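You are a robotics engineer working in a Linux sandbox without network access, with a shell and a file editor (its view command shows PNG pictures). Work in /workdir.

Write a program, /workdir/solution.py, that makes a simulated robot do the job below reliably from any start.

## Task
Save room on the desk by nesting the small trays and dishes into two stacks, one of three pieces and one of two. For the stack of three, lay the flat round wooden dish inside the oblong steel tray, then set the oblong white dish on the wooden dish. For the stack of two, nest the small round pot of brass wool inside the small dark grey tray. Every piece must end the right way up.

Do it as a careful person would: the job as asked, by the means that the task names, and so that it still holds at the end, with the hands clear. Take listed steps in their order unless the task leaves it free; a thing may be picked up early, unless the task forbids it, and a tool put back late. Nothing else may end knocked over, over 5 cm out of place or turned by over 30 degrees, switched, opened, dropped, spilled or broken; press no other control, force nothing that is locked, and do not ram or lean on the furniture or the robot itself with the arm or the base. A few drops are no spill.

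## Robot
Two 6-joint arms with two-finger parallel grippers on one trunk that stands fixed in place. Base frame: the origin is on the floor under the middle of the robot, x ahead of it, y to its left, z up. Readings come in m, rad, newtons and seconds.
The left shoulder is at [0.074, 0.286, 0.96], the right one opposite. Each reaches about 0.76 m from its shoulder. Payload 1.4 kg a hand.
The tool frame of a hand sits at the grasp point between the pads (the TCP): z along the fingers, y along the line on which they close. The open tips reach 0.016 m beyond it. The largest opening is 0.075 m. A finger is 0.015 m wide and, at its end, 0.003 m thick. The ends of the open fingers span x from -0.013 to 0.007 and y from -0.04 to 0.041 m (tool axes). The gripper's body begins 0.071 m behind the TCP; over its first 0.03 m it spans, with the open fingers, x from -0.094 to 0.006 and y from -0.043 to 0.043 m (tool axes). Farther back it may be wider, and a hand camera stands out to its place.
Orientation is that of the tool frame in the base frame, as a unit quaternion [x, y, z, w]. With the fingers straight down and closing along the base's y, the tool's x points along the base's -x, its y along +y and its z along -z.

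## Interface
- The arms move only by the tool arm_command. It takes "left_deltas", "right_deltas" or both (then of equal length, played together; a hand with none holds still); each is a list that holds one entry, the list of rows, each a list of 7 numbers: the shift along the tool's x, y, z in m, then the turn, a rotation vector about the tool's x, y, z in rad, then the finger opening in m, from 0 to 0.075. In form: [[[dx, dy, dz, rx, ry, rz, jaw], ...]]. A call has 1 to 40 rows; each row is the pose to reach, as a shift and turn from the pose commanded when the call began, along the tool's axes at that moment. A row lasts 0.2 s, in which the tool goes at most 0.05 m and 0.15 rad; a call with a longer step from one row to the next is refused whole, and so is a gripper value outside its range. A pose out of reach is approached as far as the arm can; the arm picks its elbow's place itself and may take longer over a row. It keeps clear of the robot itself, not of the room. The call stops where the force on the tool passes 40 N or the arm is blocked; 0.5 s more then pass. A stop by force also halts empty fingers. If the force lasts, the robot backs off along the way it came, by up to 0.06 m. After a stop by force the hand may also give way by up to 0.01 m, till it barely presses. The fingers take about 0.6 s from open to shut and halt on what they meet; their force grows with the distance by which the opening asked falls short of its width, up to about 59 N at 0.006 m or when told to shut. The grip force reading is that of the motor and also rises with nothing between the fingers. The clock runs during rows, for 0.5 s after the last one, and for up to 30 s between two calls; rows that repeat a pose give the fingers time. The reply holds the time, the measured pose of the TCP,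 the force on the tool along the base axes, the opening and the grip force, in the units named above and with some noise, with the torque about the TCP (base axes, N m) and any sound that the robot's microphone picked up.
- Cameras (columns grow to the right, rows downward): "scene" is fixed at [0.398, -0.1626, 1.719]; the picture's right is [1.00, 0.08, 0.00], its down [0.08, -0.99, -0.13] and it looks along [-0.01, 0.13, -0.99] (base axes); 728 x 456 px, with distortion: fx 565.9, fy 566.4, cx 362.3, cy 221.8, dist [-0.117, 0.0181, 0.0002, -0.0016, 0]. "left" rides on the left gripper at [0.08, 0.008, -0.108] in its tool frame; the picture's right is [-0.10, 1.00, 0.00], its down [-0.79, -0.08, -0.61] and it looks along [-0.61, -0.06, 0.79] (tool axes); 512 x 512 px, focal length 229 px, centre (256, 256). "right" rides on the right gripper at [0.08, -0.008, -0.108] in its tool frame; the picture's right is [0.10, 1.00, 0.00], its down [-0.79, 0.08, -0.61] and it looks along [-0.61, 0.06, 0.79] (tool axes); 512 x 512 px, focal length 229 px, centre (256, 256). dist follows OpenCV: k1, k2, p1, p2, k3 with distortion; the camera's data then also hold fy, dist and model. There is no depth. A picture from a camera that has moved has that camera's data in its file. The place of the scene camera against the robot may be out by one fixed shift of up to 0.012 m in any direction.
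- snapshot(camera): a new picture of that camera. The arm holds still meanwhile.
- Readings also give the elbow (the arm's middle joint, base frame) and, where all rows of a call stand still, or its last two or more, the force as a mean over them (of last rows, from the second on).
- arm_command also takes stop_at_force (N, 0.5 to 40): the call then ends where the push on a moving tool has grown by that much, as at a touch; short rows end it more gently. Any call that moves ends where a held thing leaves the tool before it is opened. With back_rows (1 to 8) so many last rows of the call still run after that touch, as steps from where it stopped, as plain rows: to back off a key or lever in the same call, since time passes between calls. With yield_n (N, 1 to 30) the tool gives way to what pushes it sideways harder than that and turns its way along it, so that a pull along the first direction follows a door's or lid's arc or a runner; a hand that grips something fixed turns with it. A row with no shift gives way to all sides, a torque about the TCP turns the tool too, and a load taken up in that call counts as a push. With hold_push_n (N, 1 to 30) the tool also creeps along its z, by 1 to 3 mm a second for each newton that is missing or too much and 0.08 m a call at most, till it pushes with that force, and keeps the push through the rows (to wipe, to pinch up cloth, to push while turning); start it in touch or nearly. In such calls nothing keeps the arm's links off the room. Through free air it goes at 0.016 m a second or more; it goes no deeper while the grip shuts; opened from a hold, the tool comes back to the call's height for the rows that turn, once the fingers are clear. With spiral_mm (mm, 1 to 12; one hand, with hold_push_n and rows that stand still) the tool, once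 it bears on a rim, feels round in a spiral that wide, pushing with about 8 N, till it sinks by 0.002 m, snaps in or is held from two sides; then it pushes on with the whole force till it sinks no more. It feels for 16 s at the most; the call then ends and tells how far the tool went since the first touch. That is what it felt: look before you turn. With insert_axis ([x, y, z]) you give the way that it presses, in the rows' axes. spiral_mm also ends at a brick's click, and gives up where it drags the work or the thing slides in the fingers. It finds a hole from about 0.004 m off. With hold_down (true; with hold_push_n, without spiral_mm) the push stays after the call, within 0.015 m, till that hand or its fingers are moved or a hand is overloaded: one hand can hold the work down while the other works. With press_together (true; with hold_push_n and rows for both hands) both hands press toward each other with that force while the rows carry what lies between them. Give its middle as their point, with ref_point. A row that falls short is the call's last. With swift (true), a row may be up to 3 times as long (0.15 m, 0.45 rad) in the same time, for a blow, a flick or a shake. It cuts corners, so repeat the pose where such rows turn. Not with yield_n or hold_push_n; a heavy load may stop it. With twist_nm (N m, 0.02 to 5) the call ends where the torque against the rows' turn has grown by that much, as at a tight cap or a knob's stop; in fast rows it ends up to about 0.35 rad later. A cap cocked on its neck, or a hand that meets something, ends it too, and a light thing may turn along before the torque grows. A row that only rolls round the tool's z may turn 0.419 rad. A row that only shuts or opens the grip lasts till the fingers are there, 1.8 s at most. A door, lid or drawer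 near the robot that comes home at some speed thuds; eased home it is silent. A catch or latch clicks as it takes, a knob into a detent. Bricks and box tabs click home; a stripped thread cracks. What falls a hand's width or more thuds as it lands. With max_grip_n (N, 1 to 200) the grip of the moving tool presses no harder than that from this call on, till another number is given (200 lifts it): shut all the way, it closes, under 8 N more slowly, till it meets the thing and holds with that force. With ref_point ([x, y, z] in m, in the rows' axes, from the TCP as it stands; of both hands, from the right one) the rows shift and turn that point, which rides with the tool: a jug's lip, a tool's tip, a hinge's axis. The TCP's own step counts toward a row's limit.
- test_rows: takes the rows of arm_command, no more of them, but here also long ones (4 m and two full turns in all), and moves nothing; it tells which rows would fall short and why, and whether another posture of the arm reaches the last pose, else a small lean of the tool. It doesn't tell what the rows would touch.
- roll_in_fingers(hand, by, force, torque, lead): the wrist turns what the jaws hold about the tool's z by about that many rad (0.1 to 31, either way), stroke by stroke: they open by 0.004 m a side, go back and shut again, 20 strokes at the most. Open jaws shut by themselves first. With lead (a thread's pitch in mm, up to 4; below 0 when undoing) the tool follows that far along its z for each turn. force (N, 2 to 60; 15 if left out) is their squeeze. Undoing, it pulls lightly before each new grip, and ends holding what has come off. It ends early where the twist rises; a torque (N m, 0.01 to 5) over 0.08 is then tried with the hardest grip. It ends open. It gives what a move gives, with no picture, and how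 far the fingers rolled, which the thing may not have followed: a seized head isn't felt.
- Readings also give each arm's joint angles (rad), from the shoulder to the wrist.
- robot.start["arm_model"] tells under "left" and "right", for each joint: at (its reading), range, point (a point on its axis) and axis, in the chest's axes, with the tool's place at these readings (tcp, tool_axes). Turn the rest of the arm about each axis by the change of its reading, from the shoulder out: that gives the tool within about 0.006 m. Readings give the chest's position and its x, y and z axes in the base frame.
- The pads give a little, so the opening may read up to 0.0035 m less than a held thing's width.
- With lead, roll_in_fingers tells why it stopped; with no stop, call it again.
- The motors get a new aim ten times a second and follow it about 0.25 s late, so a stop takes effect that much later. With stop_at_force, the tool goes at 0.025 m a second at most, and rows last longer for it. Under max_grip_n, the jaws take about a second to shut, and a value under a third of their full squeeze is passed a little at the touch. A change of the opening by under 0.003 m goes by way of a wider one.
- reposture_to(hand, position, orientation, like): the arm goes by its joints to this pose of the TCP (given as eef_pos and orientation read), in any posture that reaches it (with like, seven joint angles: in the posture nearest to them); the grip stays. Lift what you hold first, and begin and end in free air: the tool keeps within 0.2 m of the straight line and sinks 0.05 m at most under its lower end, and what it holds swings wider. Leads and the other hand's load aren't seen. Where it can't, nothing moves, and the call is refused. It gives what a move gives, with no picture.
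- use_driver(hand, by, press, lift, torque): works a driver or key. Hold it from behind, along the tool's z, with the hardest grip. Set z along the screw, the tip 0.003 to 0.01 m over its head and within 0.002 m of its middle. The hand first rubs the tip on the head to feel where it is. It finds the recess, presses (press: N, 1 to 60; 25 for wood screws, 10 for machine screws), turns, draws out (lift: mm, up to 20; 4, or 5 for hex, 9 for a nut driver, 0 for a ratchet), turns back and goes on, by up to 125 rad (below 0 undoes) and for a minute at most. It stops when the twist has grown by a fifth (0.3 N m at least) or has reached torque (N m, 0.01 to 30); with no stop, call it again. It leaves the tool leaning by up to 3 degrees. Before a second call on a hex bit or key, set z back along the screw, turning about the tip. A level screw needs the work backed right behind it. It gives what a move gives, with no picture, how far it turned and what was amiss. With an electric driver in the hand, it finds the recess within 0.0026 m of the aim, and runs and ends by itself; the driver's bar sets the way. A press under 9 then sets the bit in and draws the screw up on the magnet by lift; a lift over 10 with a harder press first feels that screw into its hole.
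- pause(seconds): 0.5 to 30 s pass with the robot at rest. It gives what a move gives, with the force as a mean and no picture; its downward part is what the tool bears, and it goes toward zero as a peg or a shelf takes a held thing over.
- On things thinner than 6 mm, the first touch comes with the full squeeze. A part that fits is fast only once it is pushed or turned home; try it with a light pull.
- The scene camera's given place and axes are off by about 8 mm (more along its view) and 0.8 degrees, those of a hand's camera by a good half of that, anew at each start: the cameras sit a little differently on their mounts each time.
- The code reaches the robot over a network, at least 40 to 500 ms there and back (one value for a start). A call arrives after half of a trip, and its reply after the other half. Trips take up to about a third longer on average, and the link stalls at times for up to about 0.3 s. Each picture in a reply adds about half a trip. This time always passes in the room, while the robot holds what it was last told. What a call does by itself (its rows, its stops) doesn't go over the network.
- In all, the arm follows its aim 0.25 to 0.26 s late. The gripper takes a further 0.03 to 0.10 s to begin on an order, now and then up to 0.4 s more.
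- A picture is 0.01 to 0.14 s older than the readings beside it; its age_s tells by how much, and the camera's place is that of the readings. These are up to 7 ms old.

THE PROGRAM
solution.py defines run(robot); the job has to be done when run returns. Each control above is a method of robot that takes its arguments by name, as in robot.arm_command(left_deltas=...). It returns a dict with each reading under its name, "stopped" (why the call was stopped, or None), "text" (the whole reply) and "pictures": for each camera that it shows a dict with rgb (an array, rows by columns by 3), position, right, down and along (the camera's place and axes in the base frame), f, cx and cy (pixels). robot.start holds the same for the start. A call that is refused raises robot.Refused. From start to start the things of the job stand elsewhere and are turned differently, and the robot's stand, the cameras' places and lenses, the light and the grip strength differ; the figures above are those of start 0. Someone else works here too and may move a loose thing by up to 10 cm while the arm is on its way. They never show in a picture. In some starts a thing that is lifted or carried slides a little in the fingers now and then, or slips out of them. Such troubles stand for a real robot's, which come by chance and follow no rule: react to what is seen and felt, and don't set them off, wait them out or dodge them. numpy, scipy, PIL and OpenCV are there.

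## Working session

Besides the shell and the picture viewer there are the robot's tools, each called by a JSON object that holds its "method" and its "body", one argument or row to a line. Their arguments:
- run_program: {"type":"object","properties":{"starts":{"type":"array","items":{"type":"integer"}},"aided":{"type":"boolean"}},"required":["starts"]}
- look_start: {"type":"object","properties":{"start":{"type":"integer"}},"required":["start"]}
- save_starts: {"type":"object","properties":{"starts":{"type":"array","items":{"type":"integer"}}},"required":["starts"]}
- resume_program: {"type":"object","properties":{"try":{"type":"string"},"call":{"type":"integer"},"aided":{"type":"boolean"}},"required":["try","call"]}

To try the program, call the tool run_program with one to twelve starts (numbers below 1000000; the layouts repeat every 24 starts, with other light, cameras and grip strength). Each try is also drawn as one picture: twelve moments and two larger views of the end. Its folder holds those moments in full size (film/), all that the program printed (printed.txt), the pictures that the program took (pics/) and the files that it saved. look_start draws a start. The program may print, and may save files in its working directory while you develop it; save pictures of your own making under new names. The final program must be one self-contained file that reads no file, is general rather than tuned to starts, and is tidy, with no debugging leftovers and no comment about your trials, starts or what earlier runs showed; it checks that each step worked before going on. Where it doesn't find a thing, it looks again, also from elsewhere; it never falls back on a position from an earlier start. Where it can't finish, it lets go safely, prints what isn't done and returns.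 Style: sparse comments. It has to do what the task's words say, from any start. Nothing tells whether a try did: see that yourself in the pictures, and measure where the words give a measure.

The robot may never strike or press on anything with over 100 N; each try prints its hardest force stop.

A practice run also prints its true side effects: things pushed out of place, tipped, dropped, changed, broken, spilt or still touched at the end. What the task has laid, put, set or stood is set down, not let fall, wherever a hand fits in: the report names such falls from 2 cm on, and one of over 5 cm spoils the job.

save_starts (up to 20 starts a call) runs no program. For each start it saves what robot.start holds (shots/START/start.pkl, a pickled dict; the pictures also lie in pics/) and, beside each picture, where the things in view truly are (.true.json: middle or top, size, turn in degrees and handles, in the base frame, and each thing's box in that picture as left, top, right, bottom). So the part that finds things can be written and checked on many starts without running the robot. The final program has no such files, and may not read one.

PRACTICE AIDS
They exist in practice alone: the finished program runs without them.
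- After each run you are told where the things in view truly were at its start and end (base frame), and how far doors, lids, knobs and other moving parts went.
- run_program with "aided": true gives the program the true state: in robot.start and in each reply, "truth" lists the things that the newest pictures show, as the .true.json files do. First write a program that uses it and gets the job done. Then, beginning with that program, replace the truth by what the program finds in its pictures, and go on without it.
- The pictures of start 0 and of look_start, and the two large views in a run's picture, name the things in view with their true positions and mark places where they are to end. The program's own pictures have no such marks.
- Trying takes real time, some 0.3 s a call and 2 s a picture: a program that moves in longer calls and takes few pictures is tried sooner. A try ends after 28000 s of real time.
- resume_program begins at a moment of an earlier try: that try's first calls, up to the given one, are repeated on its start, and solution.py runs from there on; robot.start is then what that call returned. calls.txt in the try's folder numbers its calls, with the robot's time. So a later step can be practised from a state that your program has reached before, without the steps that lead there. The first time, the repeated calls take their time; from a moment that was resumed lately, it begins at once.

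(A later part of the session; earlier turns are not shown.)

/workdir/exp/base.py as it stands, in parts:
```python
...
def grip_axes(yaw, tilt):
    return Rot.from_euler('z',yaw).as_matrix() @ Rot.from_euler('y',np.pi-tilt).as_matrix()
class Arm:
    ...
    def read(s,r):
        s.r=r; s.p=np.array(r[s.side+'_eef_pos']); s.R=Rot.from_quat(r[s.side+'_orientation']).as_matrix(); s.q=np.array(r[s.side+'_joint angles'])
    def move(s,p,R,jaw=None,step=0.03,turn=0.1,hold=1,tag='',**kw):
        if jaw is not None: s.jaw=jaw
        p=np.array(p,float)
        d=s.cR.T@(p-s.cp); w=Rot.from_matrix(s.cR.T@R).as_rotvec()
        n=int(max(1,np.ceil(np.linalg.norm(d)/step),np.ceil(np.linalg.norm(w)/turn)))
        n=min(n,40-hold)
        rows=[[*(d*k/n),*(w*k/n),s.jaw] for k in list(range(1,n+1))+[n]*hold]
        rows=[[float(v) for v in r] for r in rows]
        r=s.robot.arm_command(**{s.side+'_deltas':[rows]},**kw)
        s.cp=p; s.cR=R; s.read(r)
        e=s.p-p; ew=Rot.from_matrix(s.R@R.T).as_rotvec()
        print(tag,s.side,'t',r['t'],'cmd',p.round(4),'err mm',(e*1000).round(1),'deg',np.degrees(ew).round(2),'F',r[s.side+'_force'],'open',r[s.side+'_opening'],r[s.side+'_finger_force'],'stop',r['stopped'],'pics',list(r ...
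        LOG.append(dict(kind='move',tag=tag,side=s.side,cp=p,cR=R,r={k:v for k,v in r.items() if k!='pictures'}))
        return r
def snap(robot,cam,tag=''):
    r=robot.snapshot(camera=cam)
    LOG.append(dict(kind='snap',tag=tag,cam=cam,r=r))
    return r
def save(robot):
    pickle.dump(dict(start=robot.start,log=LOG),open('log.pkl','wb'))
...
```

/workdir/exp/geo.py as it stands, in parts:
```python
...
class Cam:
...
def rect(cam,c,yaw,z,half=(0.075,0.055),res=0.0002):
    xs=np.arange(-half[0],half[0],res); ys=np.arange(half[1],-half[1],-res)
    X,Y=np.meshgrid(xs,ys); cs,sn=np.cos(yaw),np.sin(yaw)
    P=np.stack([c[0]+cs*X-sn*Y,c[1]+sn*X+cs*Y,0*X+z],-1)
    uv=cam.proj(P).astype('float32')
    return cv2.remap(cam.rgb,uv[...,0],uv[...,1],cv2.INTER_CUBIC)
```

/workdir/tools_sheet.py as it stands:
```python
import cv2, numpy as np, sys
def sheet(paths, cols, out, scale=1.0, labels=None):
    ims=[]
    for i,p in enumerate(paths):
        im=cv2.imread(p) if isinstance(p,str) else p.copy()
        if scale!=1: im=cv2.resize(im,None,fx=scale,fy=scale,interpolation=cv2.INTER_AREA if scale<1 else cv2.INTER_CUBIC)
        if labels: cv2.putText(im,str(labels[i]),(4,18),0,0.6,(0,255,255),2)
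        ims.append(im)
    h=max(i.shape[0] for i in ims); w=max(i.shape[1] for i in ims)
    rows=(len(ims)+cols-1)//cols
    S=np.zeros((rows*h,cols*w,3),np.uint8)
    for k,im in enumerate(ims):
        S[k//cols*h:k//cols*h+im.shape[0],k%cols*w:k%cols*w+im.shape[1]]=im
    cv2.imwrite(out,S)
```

```bash
cd /workdir && cat > exp/m3.py <<'E'
import sys,json; sys.path.insert(0,'exp'); sys.path.insert(0,'.')
from geo import *
from tools_sheet import sheet
out=[]
for i in (1,8,14,21,30,39):
    s=pickle.load(open(f'shots/{i}/start.pkl','rb'))
    im=rect(Cam(s['pictures']['scene']),[0.52,-0.02],0,0.762,(0.38,0.38),0.0015)
    out.append((255*(im/255.)**0.7).astype('uint8')[...,::-1].copy())
sheet(out,3,'viz/a.jpg')
E
python3 exp/m3.py
```

```text
(no output)
```

View /workdir/viz/a.jpg

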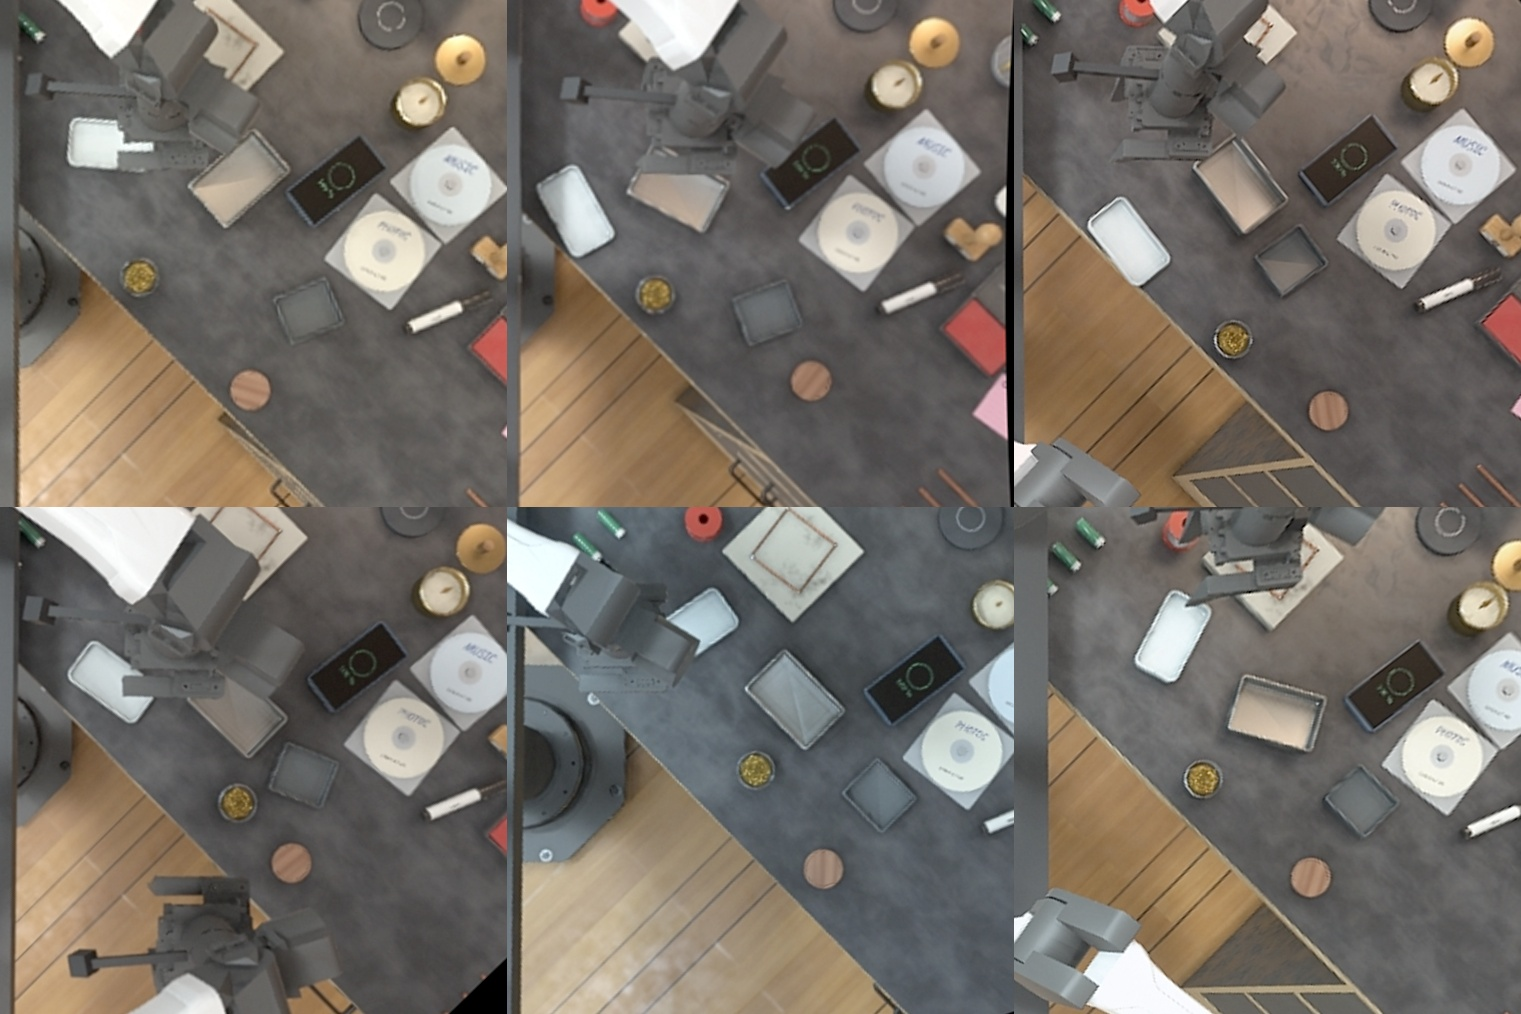

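```bash
cd /workdir && mkdir -p parts && cat > parts/p0_head.py <<'E'
"""Nest the wooden dish and the white dish in the steel tray, and the brass wool pot in the grey tray."""
from collections import namedtuple

import cv2
import numpy as np
from scipy.spatial.transform import Rotation

DESK = 0.75
UP = np.array([0.0, 0.0, 1.0])

Shape = namedtuple("Shape", "name length width corner height wall floor")
SHAPES = {
    "wood": Shape("wooden dish", 0.058, 0.058, 0.029, 0.007, 0.0, 0.007),
    "steel": Shape("steel tray", 0.130, 0.085, 0.007, 0.020, 0.003, 0.003),
    "white": Shape("white dish", 0.125, 0.070, 0.012, 0.014, 0.003, 0.003),
    "pot": Shape("brass wool pot", 0.056, 0.056, 0.028, 0.020, 0.003, 0.003),
    "grey": Shape("grey tray", 0.085, 0.075, 0.006, 0.014, 0.003, 0.003),
}


def rot(vector):
    return Rotation.from_rotvec(vector).as_matrix()


def rotvec(matrix):
    return Rotation.from_matrix(matrix).as_rotvec()


def nearest_rotation(matrix):
    u, _, vt = np.linalg.svd(matrix)
    return u @ vt


def is_round(kind):
    return SHAPES[kind].length == SHAPES[kind].width


def outline_distance(kind, x, y):
    """Signed distance from a piece's outline, in its own axes."""
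    s = SHAPES[kind]
    a, b = np.abs(x) - s.length / 2 + s.corner, np.abs(y) - s.width / 2 + s.corner
    return np.hypot(np.maximum(a, 0), np.maximum(b, 0)) + np.minimum(np.maximum(a, b), 0) - s.corner
E
cat > parts/p1_vision.py <<'E'


class View:
    """A picture with its camera."""

    def __init__(self, picture):
        self.log = np.log(picture["rgb"].astype(np.float32) + 15)
        self.p = np.array(picture["position"], float)
        self.R = nearest_rotation(np.array([picture["right"], picture["down"], picture["along"]], float).T)
        self.f = np.array([picture["f"], picture.get("fy", picture["f"])])
        self.c = np.array([picture["cx"], picture["cy"]])
        self.dist = picture.get("dist")
        self.free = np.ones(self.log.shape[:2], np.float32)

    def pixels(self, local):
        xy = local[..., :2] / np.maximum(local[..., 2:], 1e-3)
        if self.dist is not None:
            k1, k2, p1, p2, k3 = self.dist
            x, y = xy[..., :1], xy[..., 1:]
            r2 = np.minimum(x * x + y * y, 3.0)
            xy = xy * (1 + k1 * r2 + k2 * r2 ** 2 + k3 * r2 ** 3) + np.concatenate(
                [2 * p1 * x * y + p2 * (r2 + 2 * x * x), p1 * (r2 + 2 * y * y) + 2 * p2 * x * y], -1)
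        return xy * self.f + self.c - 0.5

    def project(self, points):
        return self.pixels((points - self.p) @ self.R)

    def sample(self, uv):
        uv = np.clip(uv, -1e4, 1e4).astype(np.float32)
        colour = cv2.remap(self.log, uv, None, cv2.INTER_LINEAR, borderMode=cv2.BORDER_REPLICATE)
        return colour, cv2.remap(self.free, uv, None, cv2.INTER_LINEAR) > 0.99

    def top_down(self, centre, half, z, step):
        n = int(half / step)
        grid = np.arange(-n, n + 1) * step
        x, y = np.meshgrid(centre[0] + grid, centre[1] + grid)
        points = np.dstack([x, y, np.full_like(x, z)])
        return (points, *self.sample(self.project(points)))


def contrast(kind, colour):
    """The channel in which a piece's outline stands out."""
    return colour @ np.array([1.6, -0.5, -0.6] if kind == "wood" else [0.33, 0.34, 0.33], np.float32)


def ramp(value, low, high):
    return np.clip((value - low) / (high - low), 0, 1)


def looks_like(kind, colour):
    """How well a colour, taken against the desk's, suits the inside of a piece."""
    r, g, b = np.moveaxis(colour, -1, 0)
    light = (r + g + b) / 3
    if kind == "wood":
        return ramp(r - g, 0.12, 0.24) * ramp(r - g, 0.65, 0.5) * ramp((r - g) - (g - b), -0.06, 0.04)
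    if kind == "pot":
        return ramp(g - b, 0.2, 0.45) * ramp((g - b) - (r - g), 0.05, 0.2) * ramp(light, 1.0, 0.7)
    if kind == "white":
        return ramp(light, 0.45, 0.7) * ramp(r - b, 0.2, 0.1)
    if kind == "grey":
        return ramp(light, -0.6, -0.35) * ramp(light, 0.7, 0.45) * ramp(r - b, 0.4, 0.25)
    return ramp(light, -0.45, -0.2) * ramp(g - b, 0.4, 0.25)


def search(view, kind, centre, radius, z, yaws=None, scales=(1.0,), step=0.0015):
    """Best match of a piece within a radius: (score, x, y, yaw, scale)."""
    s = SHAPES[kind]
    size = np.hypot(s.length, s.width) / 2 * max(scales) + 0.004
    points, colour, seen = view.top_down(centre, radius + size, z + s.height, step)
    if seen.sum() < 100:
        return 0.0, centre[0], centre[1], 0.0, 1.0
    smooth = cv2.GaussianBlur(contrast(kind, colour), (0, 0), 0.0008 / step)
    gy, gx = np.gradient(smooth)
    valid = cv2.erode(seen.astype(np.uint8), np.ones((5, 5), np.uint8))
    norm = valid / (np.hypot(gx, gy) + (12 if kind in ("grey", "steel", "pot") else 30) * step)
    edges = -(np.gradient(gx * norm, axis=1) + np.gradient(gy * norm, axis=0)).astype(np.float32)
    inside = np.where(seen, looks_like(kind, cv2.GaussianBlur(colour, (0, 0), 0.002 / step) - view.desk), 0.5)
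    inside = inside.astype(np.float32)
    near = np.hypot(points[..., 0] - centre[0], points[..., 1] - centre[1]) <= radius
    grid = np.arange(-int(size / step), int(size / step) + 1) * step
    x, y = np.meshgrid(grid, grid)
    if is_round(kind):
        yaws = [0.0]
    elif yaws is None:
        yaws = np.radians(np.arange(0, 180, 3))
    best = (-1.0,)
    for scale in scales:
        for yaw in yaws:
            c, sn = np.cos(yaw) / scale, np.sin(yaw) / scale
            d = outline_distance(kind, c * x + sn * y, c * y - sn * x) * scale
            band = ramp(d, step / 2, -step / 2)
            if kind in ("grey", "steel", "pot"):
                band -= ramp(d + s.wall, step / 2, -step / 2)
            band /= np.hypot(*np.gradient(band)).sum()
            core = d < -0.009
            score = cv2.filter2D(edges, -1, band) * cv2.filter2D(inside, -1, core / core.sum()) * near
            i = np.unravel_index(np.argmax(score), score.shape)
            best = max(best, (float(score[i]), points[i][0], points[i][1], yaw, scale))
    return best


def desk_colour(view):
    _, colour, seen = view.top_down((0.5, 0.05), 0.3, DESK, 0.004)
    colour = colour[seen]
    dull = colour[np.ptp(colour, axis=1) < 0.25]
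    return np.median(dull if len(dull) > 50 else view.log.reshape(-1, 3), axis=0)
E
cat > exp/lib.py <<'E'
import sys,json,pickle,glob,time; sys.path.insert(0,'.')
from tools_sheet import sheet
for f in ('parts/p0_head.py','parts/p1_vision.py'): exec(compile(open(f).read(),f,'exec'))
np.set_printoptions(precision=3,suppress=True,linewidth=200)
NAMES={'wood':'small wooden dish','steel':'steel rod tray','white':'weighing dish','pot':'brass wool tip cleaner','grey':'small grey tray'}
def truth_of(things):
    T={t['name']:t for t in things}
    return {k:np.array([*T[n]['centre'][:2],np.radians(T[n]['yaw'])]) for k,n in NAMES.items() if n in T}
E
cat > exp/d1.py <<'E'
exec(open('exp/lib.py').read())
cases=[]
for f in sorted(glob.glob('runs/004_*/log.pkl')):
    D=pickle.load(open(f,'rb')); e=[e for e in D['log'] if e['kind']=='snap'][0]
    cases.append((f[5:16],e['r']['pictures']['scene'],truth_of(e['r']['truth'])))
for i in range(0,40,2):
    s=pickle.load(open(f'shots/{i}/start.pkl','rb')); th=[]
    for c in ['left','right','scene']: th+=json.load(open(f'shots/{i}/pics/000_{c}.true.json'))['things']
    cases.append((i,s['pictures']['scene'],truth_of(th)))
for name,pic,T in cases:
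    v=View(pic); v.desk=desk_colour(v); t=time.time(); line=''
    for k in SHAPES:
        b=search(v,k,(0.46,-0.03),0.36,DESK)
        err=np.hypot(b[1]-T[k][0],b[2]-T[k][1])*1000
        uv=v.project(np.array([b[1],b[2],0.76]))
        v2=View(pic); v2.desk=v.desk; cv2.circle(v2.free,(int(uv[0]),int(uv[1])),int(SHAPES[k].length*0.65*v.f[0]/np.linalg.norm(v.p-[b[1],b[2],0.76])),0,-1)
        b2=search(v2,k,(0.46,-0.03),0.36,DESK)
        line+=f' | {k} {b[0]:.2f}/{b2[0]:.2f} e{err:3.0f}'+('' if is_round(k) else f' y{(np.degrees(b[3]-T[k][2])+90)%180-90:3.0f}')
    print(name,line,round(time.time()-t,1),flush=True)
E
python3 exp/d1.py
```

```text
004_start1/  | wood 0.72/0.09 e 15 | steel 0.50/0.29 e 13 y  1 | white 0.78/0.53 e 11 y  2 | pot 0.37/0.08 e 13 | grey 0.47/0.29 e 15 y  2 16.3
004_start16  | wood 0.80/0.05 e 26 | steel 0.50/0.41 e 22 y -1 | white 0.65/0.53 e 26 y -1 | pot 0.70/0.14 e 26 | grey 0.60/0.28 e 25 y  0 18.1
004_start2/  | wood 0.80/0.04 e 22 | steel 0.54/0.30 e 16 y -2 | white 0.79/0.56 e 16 y -1 | pot 0.85/0.10 e 19 | grey 0.63/0.41 e 19 y  0 15.6
004_start22  | wood 0.77/0.05 e 14 | steel 0.63/0.37 e 16 y  0 | white 0.72/0.54 e 17 y  1 | pot 0.62/0.11 e 15 | grey 0.70/0.28 e 15 y  1 16.2
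004_start4/  | wood 0.79/0.07 e 15 | steel 0.67/0.37 e 16 y -1 | white 0.80/0.53 e 14 y  0 | pot 0.73/0.12 e 13 | grey 0.68/0.55 e 16 y -1 15.8
004_start6/  | wood 0.82/0.07 e 11 | steel 0.71/0.43 e  9 y  0 | white 0.81/0.63 e  8 y  1 | pot 0.69/0.07 e 10 | grey 0.77/0.30 e  9 y  0 14.0
0  | wood 0.81/0.02 e 13 | steel 0.62/0.44 e 13 y  0 | white 0.63/0.55 e 14 y -1 | pot 0.76/0.05 e 13 | grey 0.76/0.31 e 13 y  1 16.8
2  | wood 0.80/0.07 e 22 | steel 0.38/0.32 e 17 y -2 | white 0.80/0.55 e 16 y -1 | pot 0.85/0.10 e 19 | grey 0.63/0.26 e 18 y  0 14.9
4  | wood 0.79/0.02 e 15 | steel 0.42/0.36 e 16 y -1 | white 0.62/0.53 e 14 y  0 | pot 0.60/0.13 e 15 | grey 0.52/0.45 e 16 y -1 15.8
6  | wood 0.82/0.05 e 11 | steel 0.71/0.44 e  9 y  0 | white 0.70/0.54 e  9 y  1 | pot 0.69/0.08 e 10 | grey 0.77/0.48 e  9 y  0 14.5
8  | wood 0.73/0.02 e  8 | steel 0.33/0.30 e  4 y  1 | white 0.77/0.55 e  6 y  1 | pot 0.55/0.10 e  7 | grey 0.48/0.26 e  7 y  1 14.2
10  | wood 0.80/0.04 e 16 | steel 0.55/0.37 e 17 y -1 | white 0.84/0.52 e 19 y  0 | pot 0.78/0.11 e 17 | grey 0.71/0.35 e 15 y -1 15.8
12  | wood 0.11/0.04 e  5 | steel 0.54/0.37 e  7 y  1 | white 0.82/0.55 e  6 y  0 | pot 0.54/0.05 e  5 | grey 0.72/0.38 e  6 y -1 16.1
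14  | wood 0.77/0.02 e 21 | steel 0.42/0.29 e 23 y -1 | white 0.79/0.56 e 22 y  2 | pot 0.74/0.12 e 22 | grey 0.47/0.29 e 21 y  1 13.5
16  | wood 0.80/0.05 e 26 | steel 0.51/0.42 e 22 y -1 | white 0.65/0.54 e 26 y -1 | pot 0.71/0.13 e 26 | grey 0.61/0.27 e 25 y  0 14.0
18  | wood 0.80/0.05 e 20 | steel 0.49/0.34 e 22 y  1 | white 0.53/0.38 e474 y 66 | pot 0.74/0.11 e 21 | grey 0.59/0.32 e 19 y -1 13.9
20  | wood 0.81/0.08 e 12 | steel 0.68/0.40 e 10 y  0 | white 0.83/0.63 e  6 y  0 | pot 0.60/0.04 e 11 | grey 0.62/0.26 e 10 y -2 13.8
22  | wood 0.78/0.05 e 14 | steel 0.63/0.38 e 16 y  0 | white 0.73/0.54 e 17 y  1 | pot 0.61/0.10 e 15 | grey 0.71/0.28 e 15 y  1 13.2
24  | wood 0.81/0.05 e 13 | steel 0.57/0.41 e  8 y  0 | white 0.55/0.55 e  8 y -1 | pot 0.66/0.05 e 10 | grey 0.68/0.31 e 12 y  1 15.2
26  | wood 0.79/0.05 e 13 | steel 0.51/0.40 e 14 y  1 | white 0.71/0.53 e 12 y -1 | pot 0.74/0.07 e 12 | grey 0.65/0.32 e 13 y  0 15.6
28  | wood 0.78/0.12 e 23 | steel 0.59/0.35 e 26 y  2 | white 0.73/0.46 e 27 y  0 | pot 0.45/0.05 e 25 | grey 0.57/0.55 e 25 y -1 14.8
30  | wood 0.77/0.05 e 26 | steel 0.75/0.36 e 25 y  0 | white 0.52/0.33 e457 y-74 | pot 0.54/0.04 e 25 | grey 0.55/0.49 e 28 y  0 16.2
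32  | wood 0.80/0.02 e 11 | steel 0.57/0.31 e 11 y  1 | white 0.55/0.54 e 11 y  1 | pot 0.37/0.05 e 11 | grey 0.60/0.26 e 11 y  1 16.5
34  | wood 0.37/0.02 e 23 | steel 0.68/0.40 e 19 y -1 | white 0.85/0.52 e 18 y  0 | pot 0.85/0.12 e 20 | grey 0.72/0.29 e 22 y -1 16.6
36  | wood 0.77/0.02 e 20 | steel 0.63/0.40 e 16 y  1 | white 0.69/0.52 e 17 y  0 | pot 0.70/0.06 e 18 | grey 0.64/0.29 e 18 y -1 17.2
38  | wood 0.77/0.01 e 11 | steel 0.46/0.32 e 11 y -1 | white 0.81/0.54 e  9 y  2 | pot 0.78/0.12 e 10 | grey 0.66/0.38 e 10 y  1 16.2
```

```bash
cd /workdir && sed -i "s/        print(tag,s.side,'t'/        say(tag,s.side,'t'/" exp/base.py && sed -i "s/^LOG=\[\]/LOG=[]\ndef say(*a): print(*a,file=open('say.txt','a'))/" exp/base.py && cat > exp/e3.py <<'E'
def run(robot):
    L=Arm(robot,'left'); R=Arm(robot,'right')
    park={'left':([0.3,0.42,1.0],grip_axes(0.3,0)),'right':([0.3,-0.45,0.98],grip_axes(-0.3,0))}
    R.move(*park['right'])
    for j in (0.075,0.05,0.025,0.004):
        R.move(*park['right'],jaw=j,hold=3); snap(robot,'right','jaw%.3f'%j)
    L.move([0.29,-0.06,0.98],grip_axes(-1.3,0.3))
    for j in (0.075,0.05,0.025,0.004):
        L.move([0.29,-0.06,0.98],grip_axes(-1.3,0.3),jaw=j,hold=3); snap(robot,'left','jaw%.3f'%j)
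    L.move([0.30,0.05,0.98],grip_axes(-1.57,0.7),jaw=0.075)
    L.move([0.30,-0.03,0.97],grip_axes(-1.57,0.7),jaw=0.075)
    R.move([0.30,-0.2,0.88],grip_axes(0,0),jaw=0.075)
    R.move([0.30,-0.11,0.88],grip_axes(0,0),jaw=0.075); snap(robot,'left','side')
    R.move([0.30,-0.11,0.88],grip_axes(0,0),jaw=0.004,hold=3); snap(robot,'left','side')
    R.move([0.30,-0.2,0.88],grip_axes(0,0),jaw=0.075)
    R.move([0.30,-0.2,0.88],grip_axes(1.57,0),jaw=0.075)
    R.move([0.30,-0.13,0.88],grip_axes(1.57,0),jaw=0.06); snap(robot,'left','front')
    R.move([0.30,-0.25,0.9],grip_axes(1.0,0),jaw=0.075)
    R.move(*park['right'])
    L.move([0.334,-0.0,0.87],grip_axes(-0.72,0.75))
    L.move([0.334,-0.0,0.79],grip_axes(-0.72,0.75)); snap(robot,'left','white')
    L.move([0.462,0.105,0.87],grip_axes(-0.84,0.7))
    L.move([0.462,0.105,0.81],grip_axes(-0.84,0.7)); snap(robot,'left','steel')
    L.move([0.462,0.105,0.9],grip_axes(-0.84,0.3))
    save(robot)
E
cat exp/base.py exp/kin.py exp/e3.py > solution.py
```

```text
(no output)
```

{"method": "run_program", "body": {
  "starts": [0],
  "aided": true
}}

```text
start 0: the program ran to its end; ended at 52 s after 38 calls; force stops 0; side effects: none; picture: runs/005_start0/film.png
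truly, at the start (base frame, m): small wooden dish middle [0.66, -0.237, 0.753], turned 16.0 degrees; steel rod tray middle [0.462, 0.105, 0.76], turned -138.0 degrees; weighing dish middle [0.334, -0.001, 0.757], turned -131.0 degrees; brass wool tip cleaner middle [0.468, -0.173, 0.76], turned -21.0 degrees; small grey tray middle [0.593, -0.11, 0.757], turned -142.0 degrees; rechargeable battery middle [0.141, 0.283, 0.757], turned -45.0 degrees; solder wire reel middle [0.315, 0.322, 0.764], turned -45.0 degrees; rechargeable battery middle [0.177, 0.318, 0.757], turned -45.0 degrees; small copper square middle [0.449, 0.279, 0.764], turned -37.0 degrees; heatproof tile middle [0.449, 0.279, 0.756], turned -45.0 degrees; mobile phone middle [0.633, 0.088, 0.754], turned -52.0 degrees; soldering iron lead middle [0.294, 0.443, 0.757]
truly, at the end (base frame, m): small wooden dish middle [0.66, -0.237, 0.753], turned 16.0 degrees; steel rod tray middle [0.462, 0.105, 0.76], turned -138.0 degrees; weighing dish middle [0.334, -0.001, 0.757], turned -131.0 degrees; brass wool tip cleaner middle [0.468, -0.173, 0.76], turned -21.0 degrees; small grey tray middle [0.593, -0.11, 0.757], turned -142.0 degrees; small copper square middle [0.449, 0.279, 0.764], turned -37.0 degrees; heatproof tile middle [0.449, 0.279, 0.756], turned -45.0 degrees; mobile phone middle [0.633, 0.088, 0.754], turned -52.0 degrees; solder wire reel middle [0.315, 0.322, 0.764], turned -45.0 degrees; photos disc middle [0.704, -0.018, 0.756], turned -25.0 degrees; photos disc holder middle [0.704, -0.018, 0.754], turned -38.0 degrees; tin candle middle [0.75, 0.198, 0.765], turned -45.0 degrees; phone charging pad middle [0.714, 0.332, 0.754], turned -45.0 degrees; music disc middle [0.803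, 0.081, 0.756], turned -25.0 degrees; music disc holder middle [0.803, 0.081, 0.754], turned -49.0 degrees; battery charger middle [0.612, 0.428, 0.763], turned -45.0 degrees
```

```bash
cd /workdir && cat > exp/v.py <<'E'
exec(open('exp/lib.py').read())
D=pickle.load(open('runs/005_start0/log.pkl','rb'))
S=[e for e in D['log'] if e['kind']=='snap']
def c(e,x=0,y=0,w=512,h=512,s=1):
    im=e['r']['pictures'][e['cam']]['rgb'][y:y+h,x:x+w,::-1]; im=(255*(im/255.)**0.7).astype('uint8'); return cv2.resize(im,None,fx=s,fy=s,interpolation=cv2.INTER_CUBIC)
sheet([c(S[k]) for k in (8,9,10,11,12,3)],3,'viz/a.jpg')
E
python3 exp/v.py
```

```text
(no output)
```

View /workdir/viz/a.jpg

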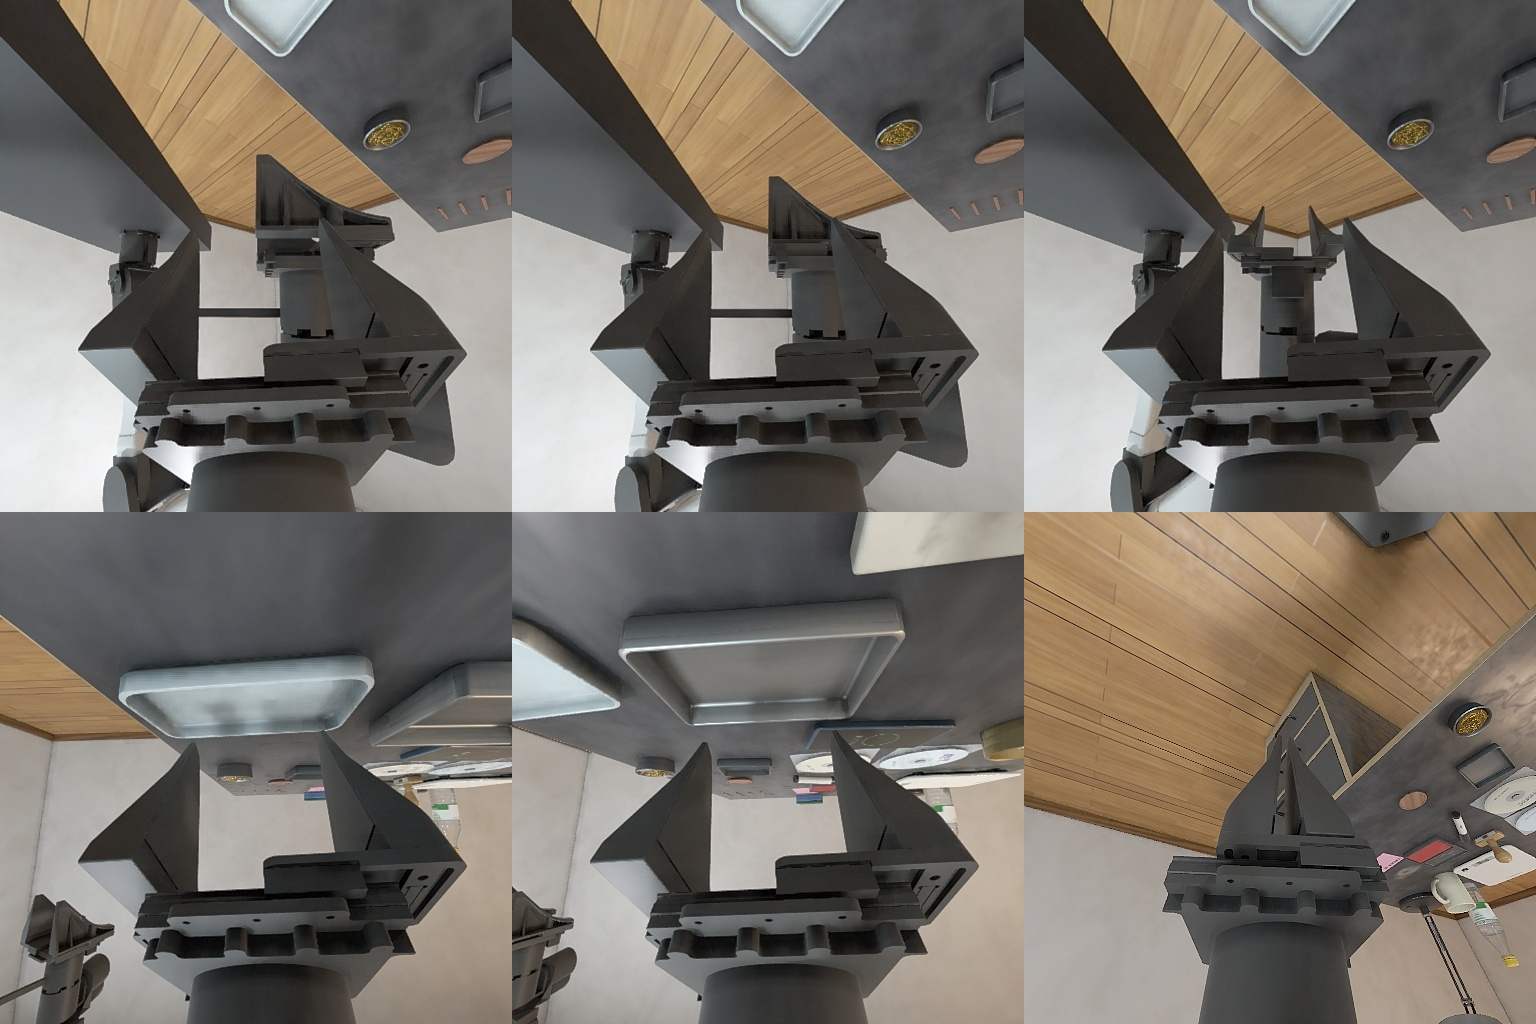

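```bash
cd /workdir && cat > exp/v.py <<'E'
exec(open('exp/lib.py').read())
D=pickle.load(open('runs/005_start0/log.pkl','rb'))
L=D['log']; out=[]
for i,e in enumerate(L):
    if e['kind']=='snap' and e['tag'] in('side','front'):
        m=L[i-1]['r']; p=np.array(m['right_eef_pos']); R=Rotation.from_quat(m['right_orientation']).as_matrix()
        v=View(e['r']['pictures']['left']); op=m['right_opening']
        a,z=np.meshgrid(np.arange(-0.1,0.06,0.0002),np.arange(-0.08,0.04,0.0002))
        loc=np.dstack([a,0*a+op/2,z]) if e['tag']=='side' else np.dstack([0*a,a+0.02,z])
        col,_=v.sample(v.project(loc@R.T+p)); im=np.clip(255*((np.exp(col)-15).clip(0)/255)**0.6,0,255).astype('uint8')[...,::-1].copy()
        for k in range(0,800,50): cv2.line(im,(k,0),(k,600),(0,0,255) if k==500 else (255,255,0),1)
        for k in range(0,600,50): cv2.line(im,(0,k),(800,k),(0,0,255) if k==400 else (255,255,0),1)
        out.append(im)
e=[e for e in L if e['kind']=='snap'][0]
im=e['r']['pictures']['right']['rgb'][200:400,90:423,::-1]; out.append(cv2.resize((255*(im/255.)**0.6).astype('uint8'),None,fx=2.4,fy=2.4,interpolation=cv2.INTER_CUBIC))
sheet(out,2,'viz/a.jpg')
E
python3 exp/v.py
```

```text
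(no output)
```

View /workdir/viz/a.jpg

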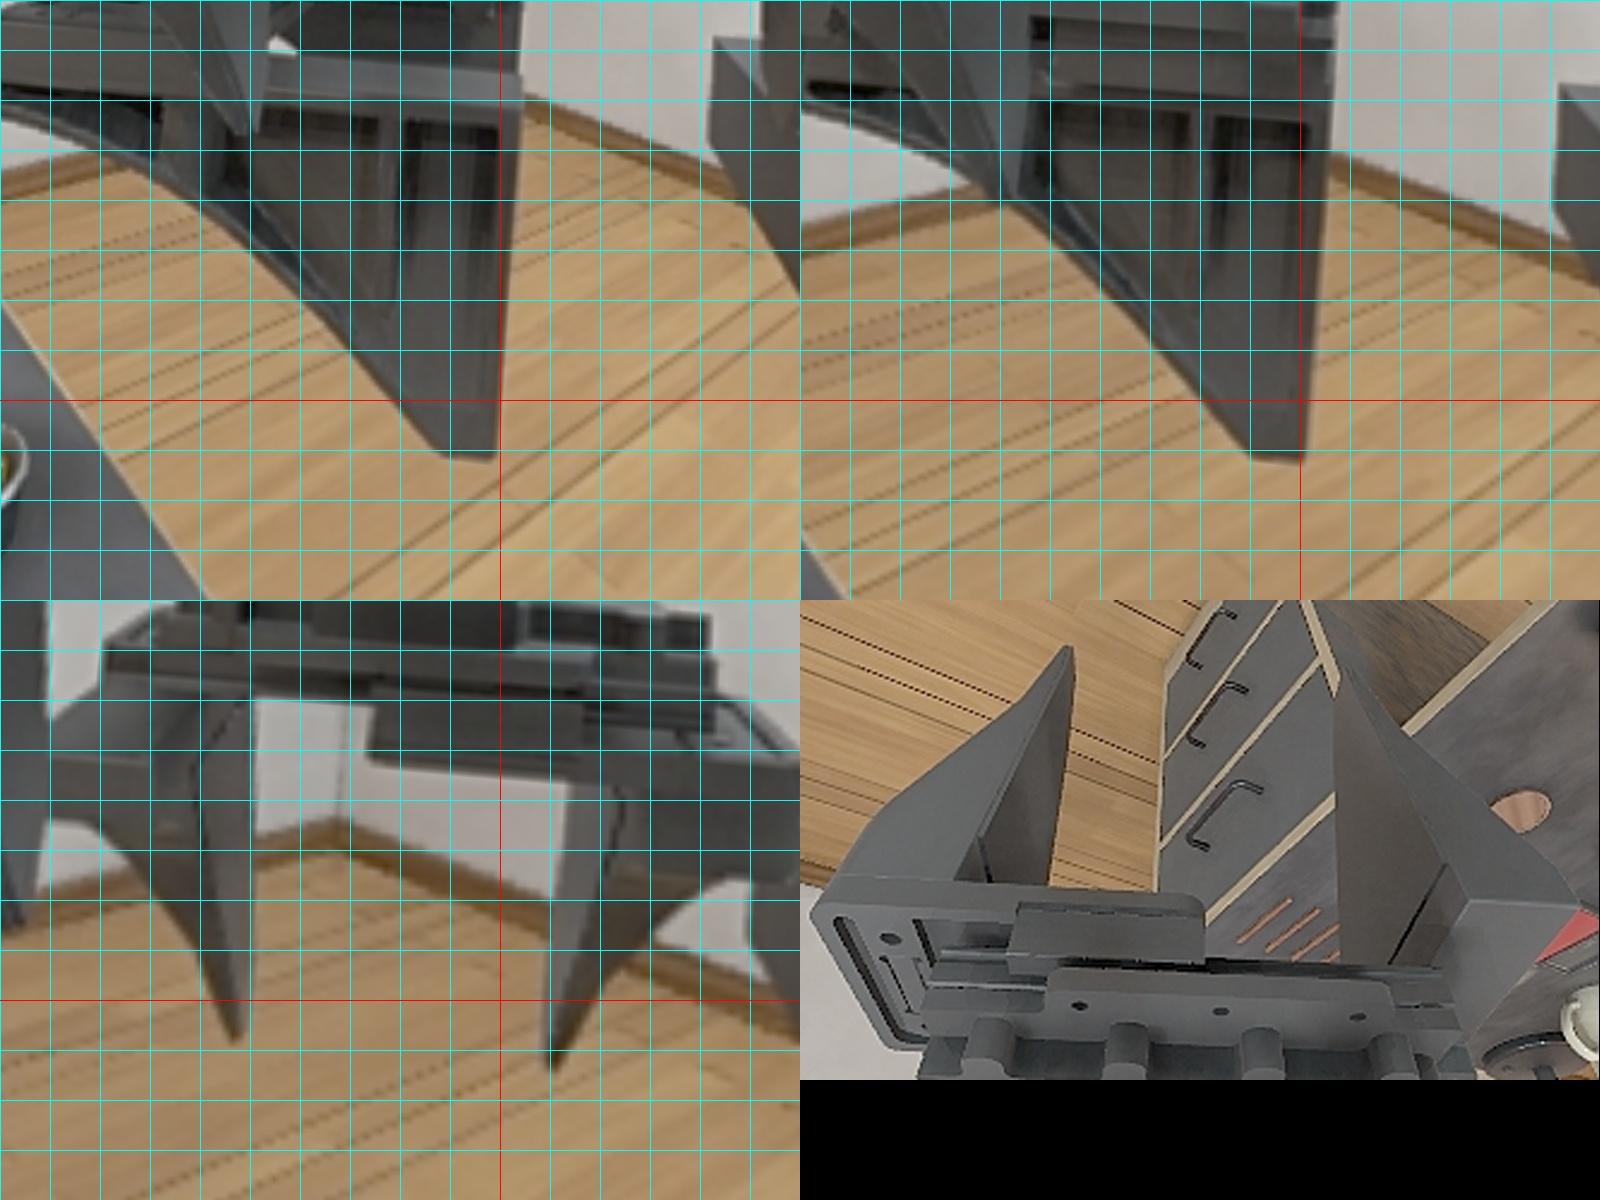

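```bash
cd /workdir && cat > exp/f1.py <<'E'
exec(open('exp/lib.py').read())
# finger silhouettes in tool coordinates, from pictures over the floor
D=pickle.load(open('runs/005_start0/log.pkl','rb'))
L=D['log']; out=[]
BACK=np.array([[0.006,0.016],[-0.004,0.016],[-0.013,0.005],[-0.023,-0.006],[-0.034,-0.016],[-0.046,-0.026],[-0.06,-0.036]])
FRONT=np.array([[0.0025,0.016],[0.006,0.004],[0.010,-0.006],[0.014,-0.02],[0.026,-0.052]])
for i,e in enumerate(L):
    if e['kind']=='snap' and e['tag'] in('jaw0.075','jaw0.025'):
        s=e['cam']; m=L[i-1]['r']; p=np.array(m[s+'_eef_pos']); R=Rotation.from_quat(m[s+'_orientation']).as_matrix()
        v=View(e['r']['pictures'][s]); op=m[s+'_opening']
        print(s,(v.p-p)@R,(R.T@v.R).T)
        im=e['r']['pictures'][s]['rgb'][200:400,80:460,::-1]; im=cv2.resize((255*(im/255.)**0.6).astype('uint8'),None,fx=2,fy=2,interpolation=cv2.INTER_CUBIC)
        for sg in(1,-1):
            for P,c in ((np.c_[BACK[:,0],0*BACK[:,0]+sg*op/2,BACK[:,1]],(0,0,255)),(np.c_[0*FRONT[:,0]+0.006,sg*(op/2+FRONT[:,0]),FRONT[:,1]],(0,255,0))):
                uv=(v.project(P@R.T+p)-[80,200]+0.5)*2-0.5
                cv2.polylines(im,[np.round(uv).astype('int32')],False,c,1)
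        out.append(im)
sheet(out,2,'viz/a.jpg')
E
python3 exp/f1.py
```

```text
right [ 0.08  -0.008 -0.107] [[ 0.1    0.995  0.001]
 [-0.786  0.079 -0.613]
 [-0.61   0.061  0.79 ]]
right [ 0.079 -0.008 -0.107] [[ 0.1    0.995  0.001]
 [-0.787  0.08  -0.612]
 [-0.609  0.06   0.791]]
left [ 0.08   0.009 -0.107] [[-0.096  0.995 -0.002]
 [-0.786 -0.077 -0.613]
 [-0.61  -0.057  0.79 ]]
left [ 0.08   0.008 -0.107] [[-0.096  0.995 -0.002]
 [-0.787 -0.077 -0.612]
 [-0.61  -0.057  0.79 ]]
```

View /workdir/viz/a.jpg

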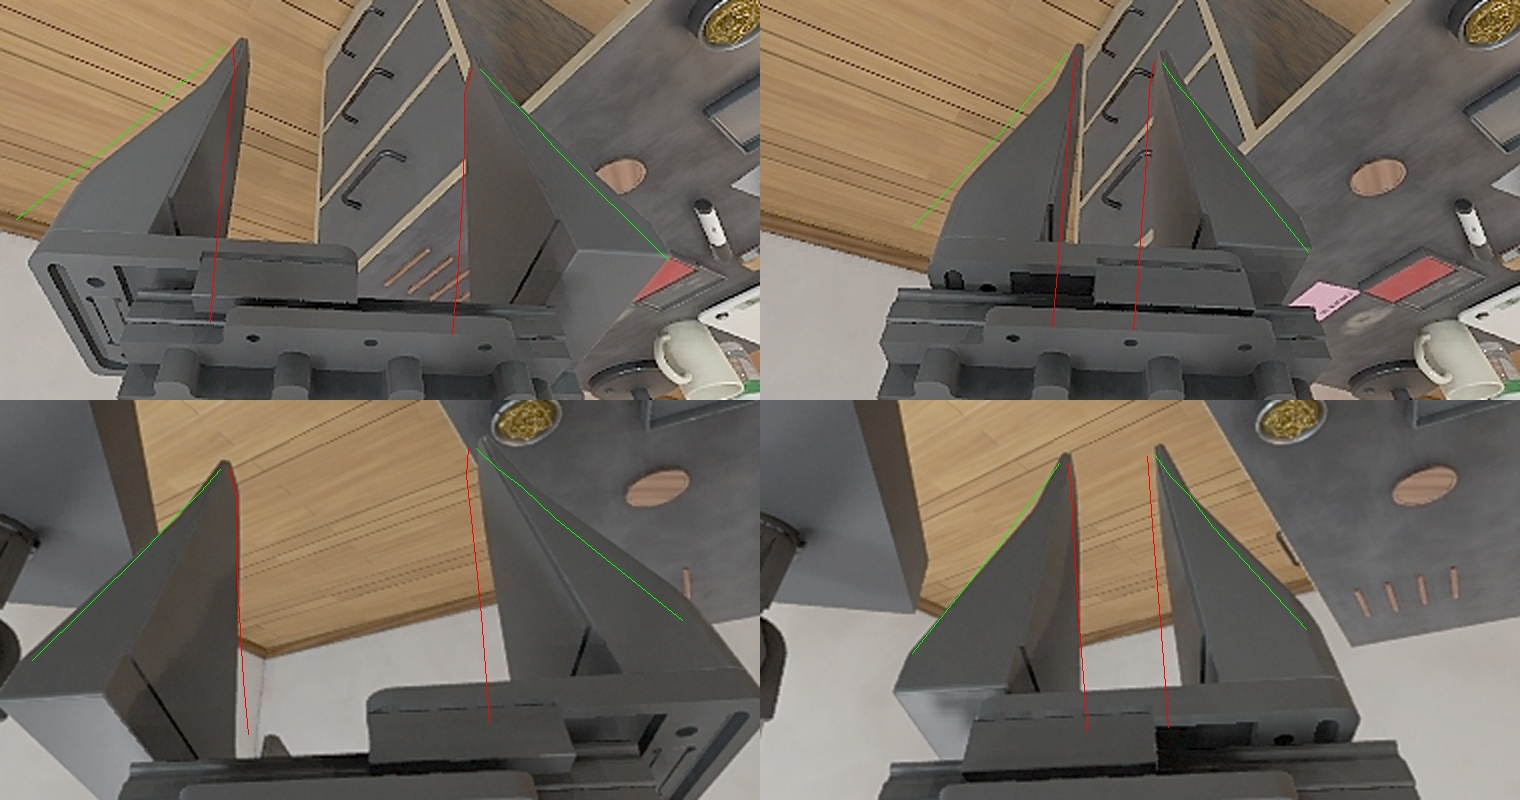

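```bash
cd /workdir && cat > exp/f2.py <<'E'
exec(open('exp/lib.py').read())
from scipy.optimize import minimize, least_squares
from scipy.ndimage import map_coordinates
sets=[]
def tensor(pics):
    T=0
    for pic in pics:
        l=cv2.GaussianBlur(np.log(pic['rgb'].astype('float32')+15),(0,0),0.7)
        gy,gx=np.gradient(l,axis=(0,1))
        t=np.dstack([(gx*gx).mean(2),(gx*gy).mean(2),(gy*gy).mean(2)])
        T=T+t/(t[...,:1]+t[...,2:]+0.04**2)
    return T/len(pics)
for f in sorted(glob.glob('runs/00[345]_*/log.pkl')):
    D=pickle.load(open(f,'rb')); L=D['log']
    for s in('left','right'):
        st=D['start']; p=np.array(st[s+'_eef_pos']); R=Rotation.from_quat(st[s+'_orientation']).as_matrix(); v=View(st['pictures'][s])
        mount=((v.p-p)@R,R.T@v.R)
        groups={}; op=st[s+'_opening']
        for e in L:
            if e['kind']=='move': op=e['r'][s+'_opening']
            elif e['cam']==s: groups.setdefault(round(op,3),[]).append((op,e['r']['pictures'][s]))
        for k,g in groups.items():
            if k>0.02: sets.append(dict(run=f,side=s,op=np.mean([a for a,b in g]),T=tensor([b for a,b in g]),n=len(g),mount=mount))
    print(f,[(x['side'],round(x['op'],4),x['n'],x['mount'][0]*1000) for x in sets if x['run']==f and x['op']>0.07])
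pickle.dump(sets,open('exp/fsets.pkl','wb'))
out=[]
for x in [x for x in sets if x['n']>10][:4]:
    im=(255*np.sqrt(x['T'][...,0]+x['T'][...,2])).astype('uint8')[200:400,80:460]; out.append(cv2.cvtColor(cv2.resize(im,None,fx=2,fy=2,interpolation=cv2.INTER_CUBIC),cv2.COLOR_GRAY2BGR))
sheet(out,2,'viz/a.jpg')
E
python3 exp/f2.py
```

```text
runs/003_start0/log.pkl [('left', np.float64(0.0751), 6, array([  79.293,    8.082, -106.878])), ('right', np.float64(0.075), 7, array([  79.914,   -7.845, -106.807]))]
runs/004_start1/log.pkl [('left', np.float64(0.0752), 17, array([  79.632,    8.713, -106.977])), ('right', np.float64(0.0749), 17, array([  79.285,   -8.266, -106.683]))]
runs/004_start16/log.pkl [('left', np.float64(0.0753), 17, array([  81.745,    7.421, -106.501])), ('right', np.float64(0.075), 13, array([  80.059,   -7.843, -106.839]))]
runs/004_start2/log.pkl [('left', np.float64(0.0755), 17, array([  79.96 ,    6.552, -106.93 ])), ('right', np.float64(0.0752), 17, array([  80.472,   -7.823, -106.497]))]
runs/004_start22/log.pkl [('left', np.float64(0.0748), 17, array([  79.329,    7.156, -107.228])), ('right', np.float64(0.0752), 17, array([  80.273,   -7.528, -106.792]))]
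runs/004_start4/log.pkl [('left', np.float64(0.0751), 17, array([  80.519,    7.706, -107.245])), ('right', np.float64(0.0749), 17, array([  79.984,   -7.92 , -106.649]))]
runs/004_start6/log.pkl [('left', np.float64(0.075), 17, array([  79.458,    7.8  , -106.966])), ('right', np.float64(0.0747), 9, array([  78.351,   -8.355, -105.167]))]
runs/005_start0/log.pkl [('left', np.float64(0.075), 6, array([  79.293,    8.082, -106.878])), ('right', np.float64(0.075), 1, array([  79.914,   -7.845, -106.807]))]
```

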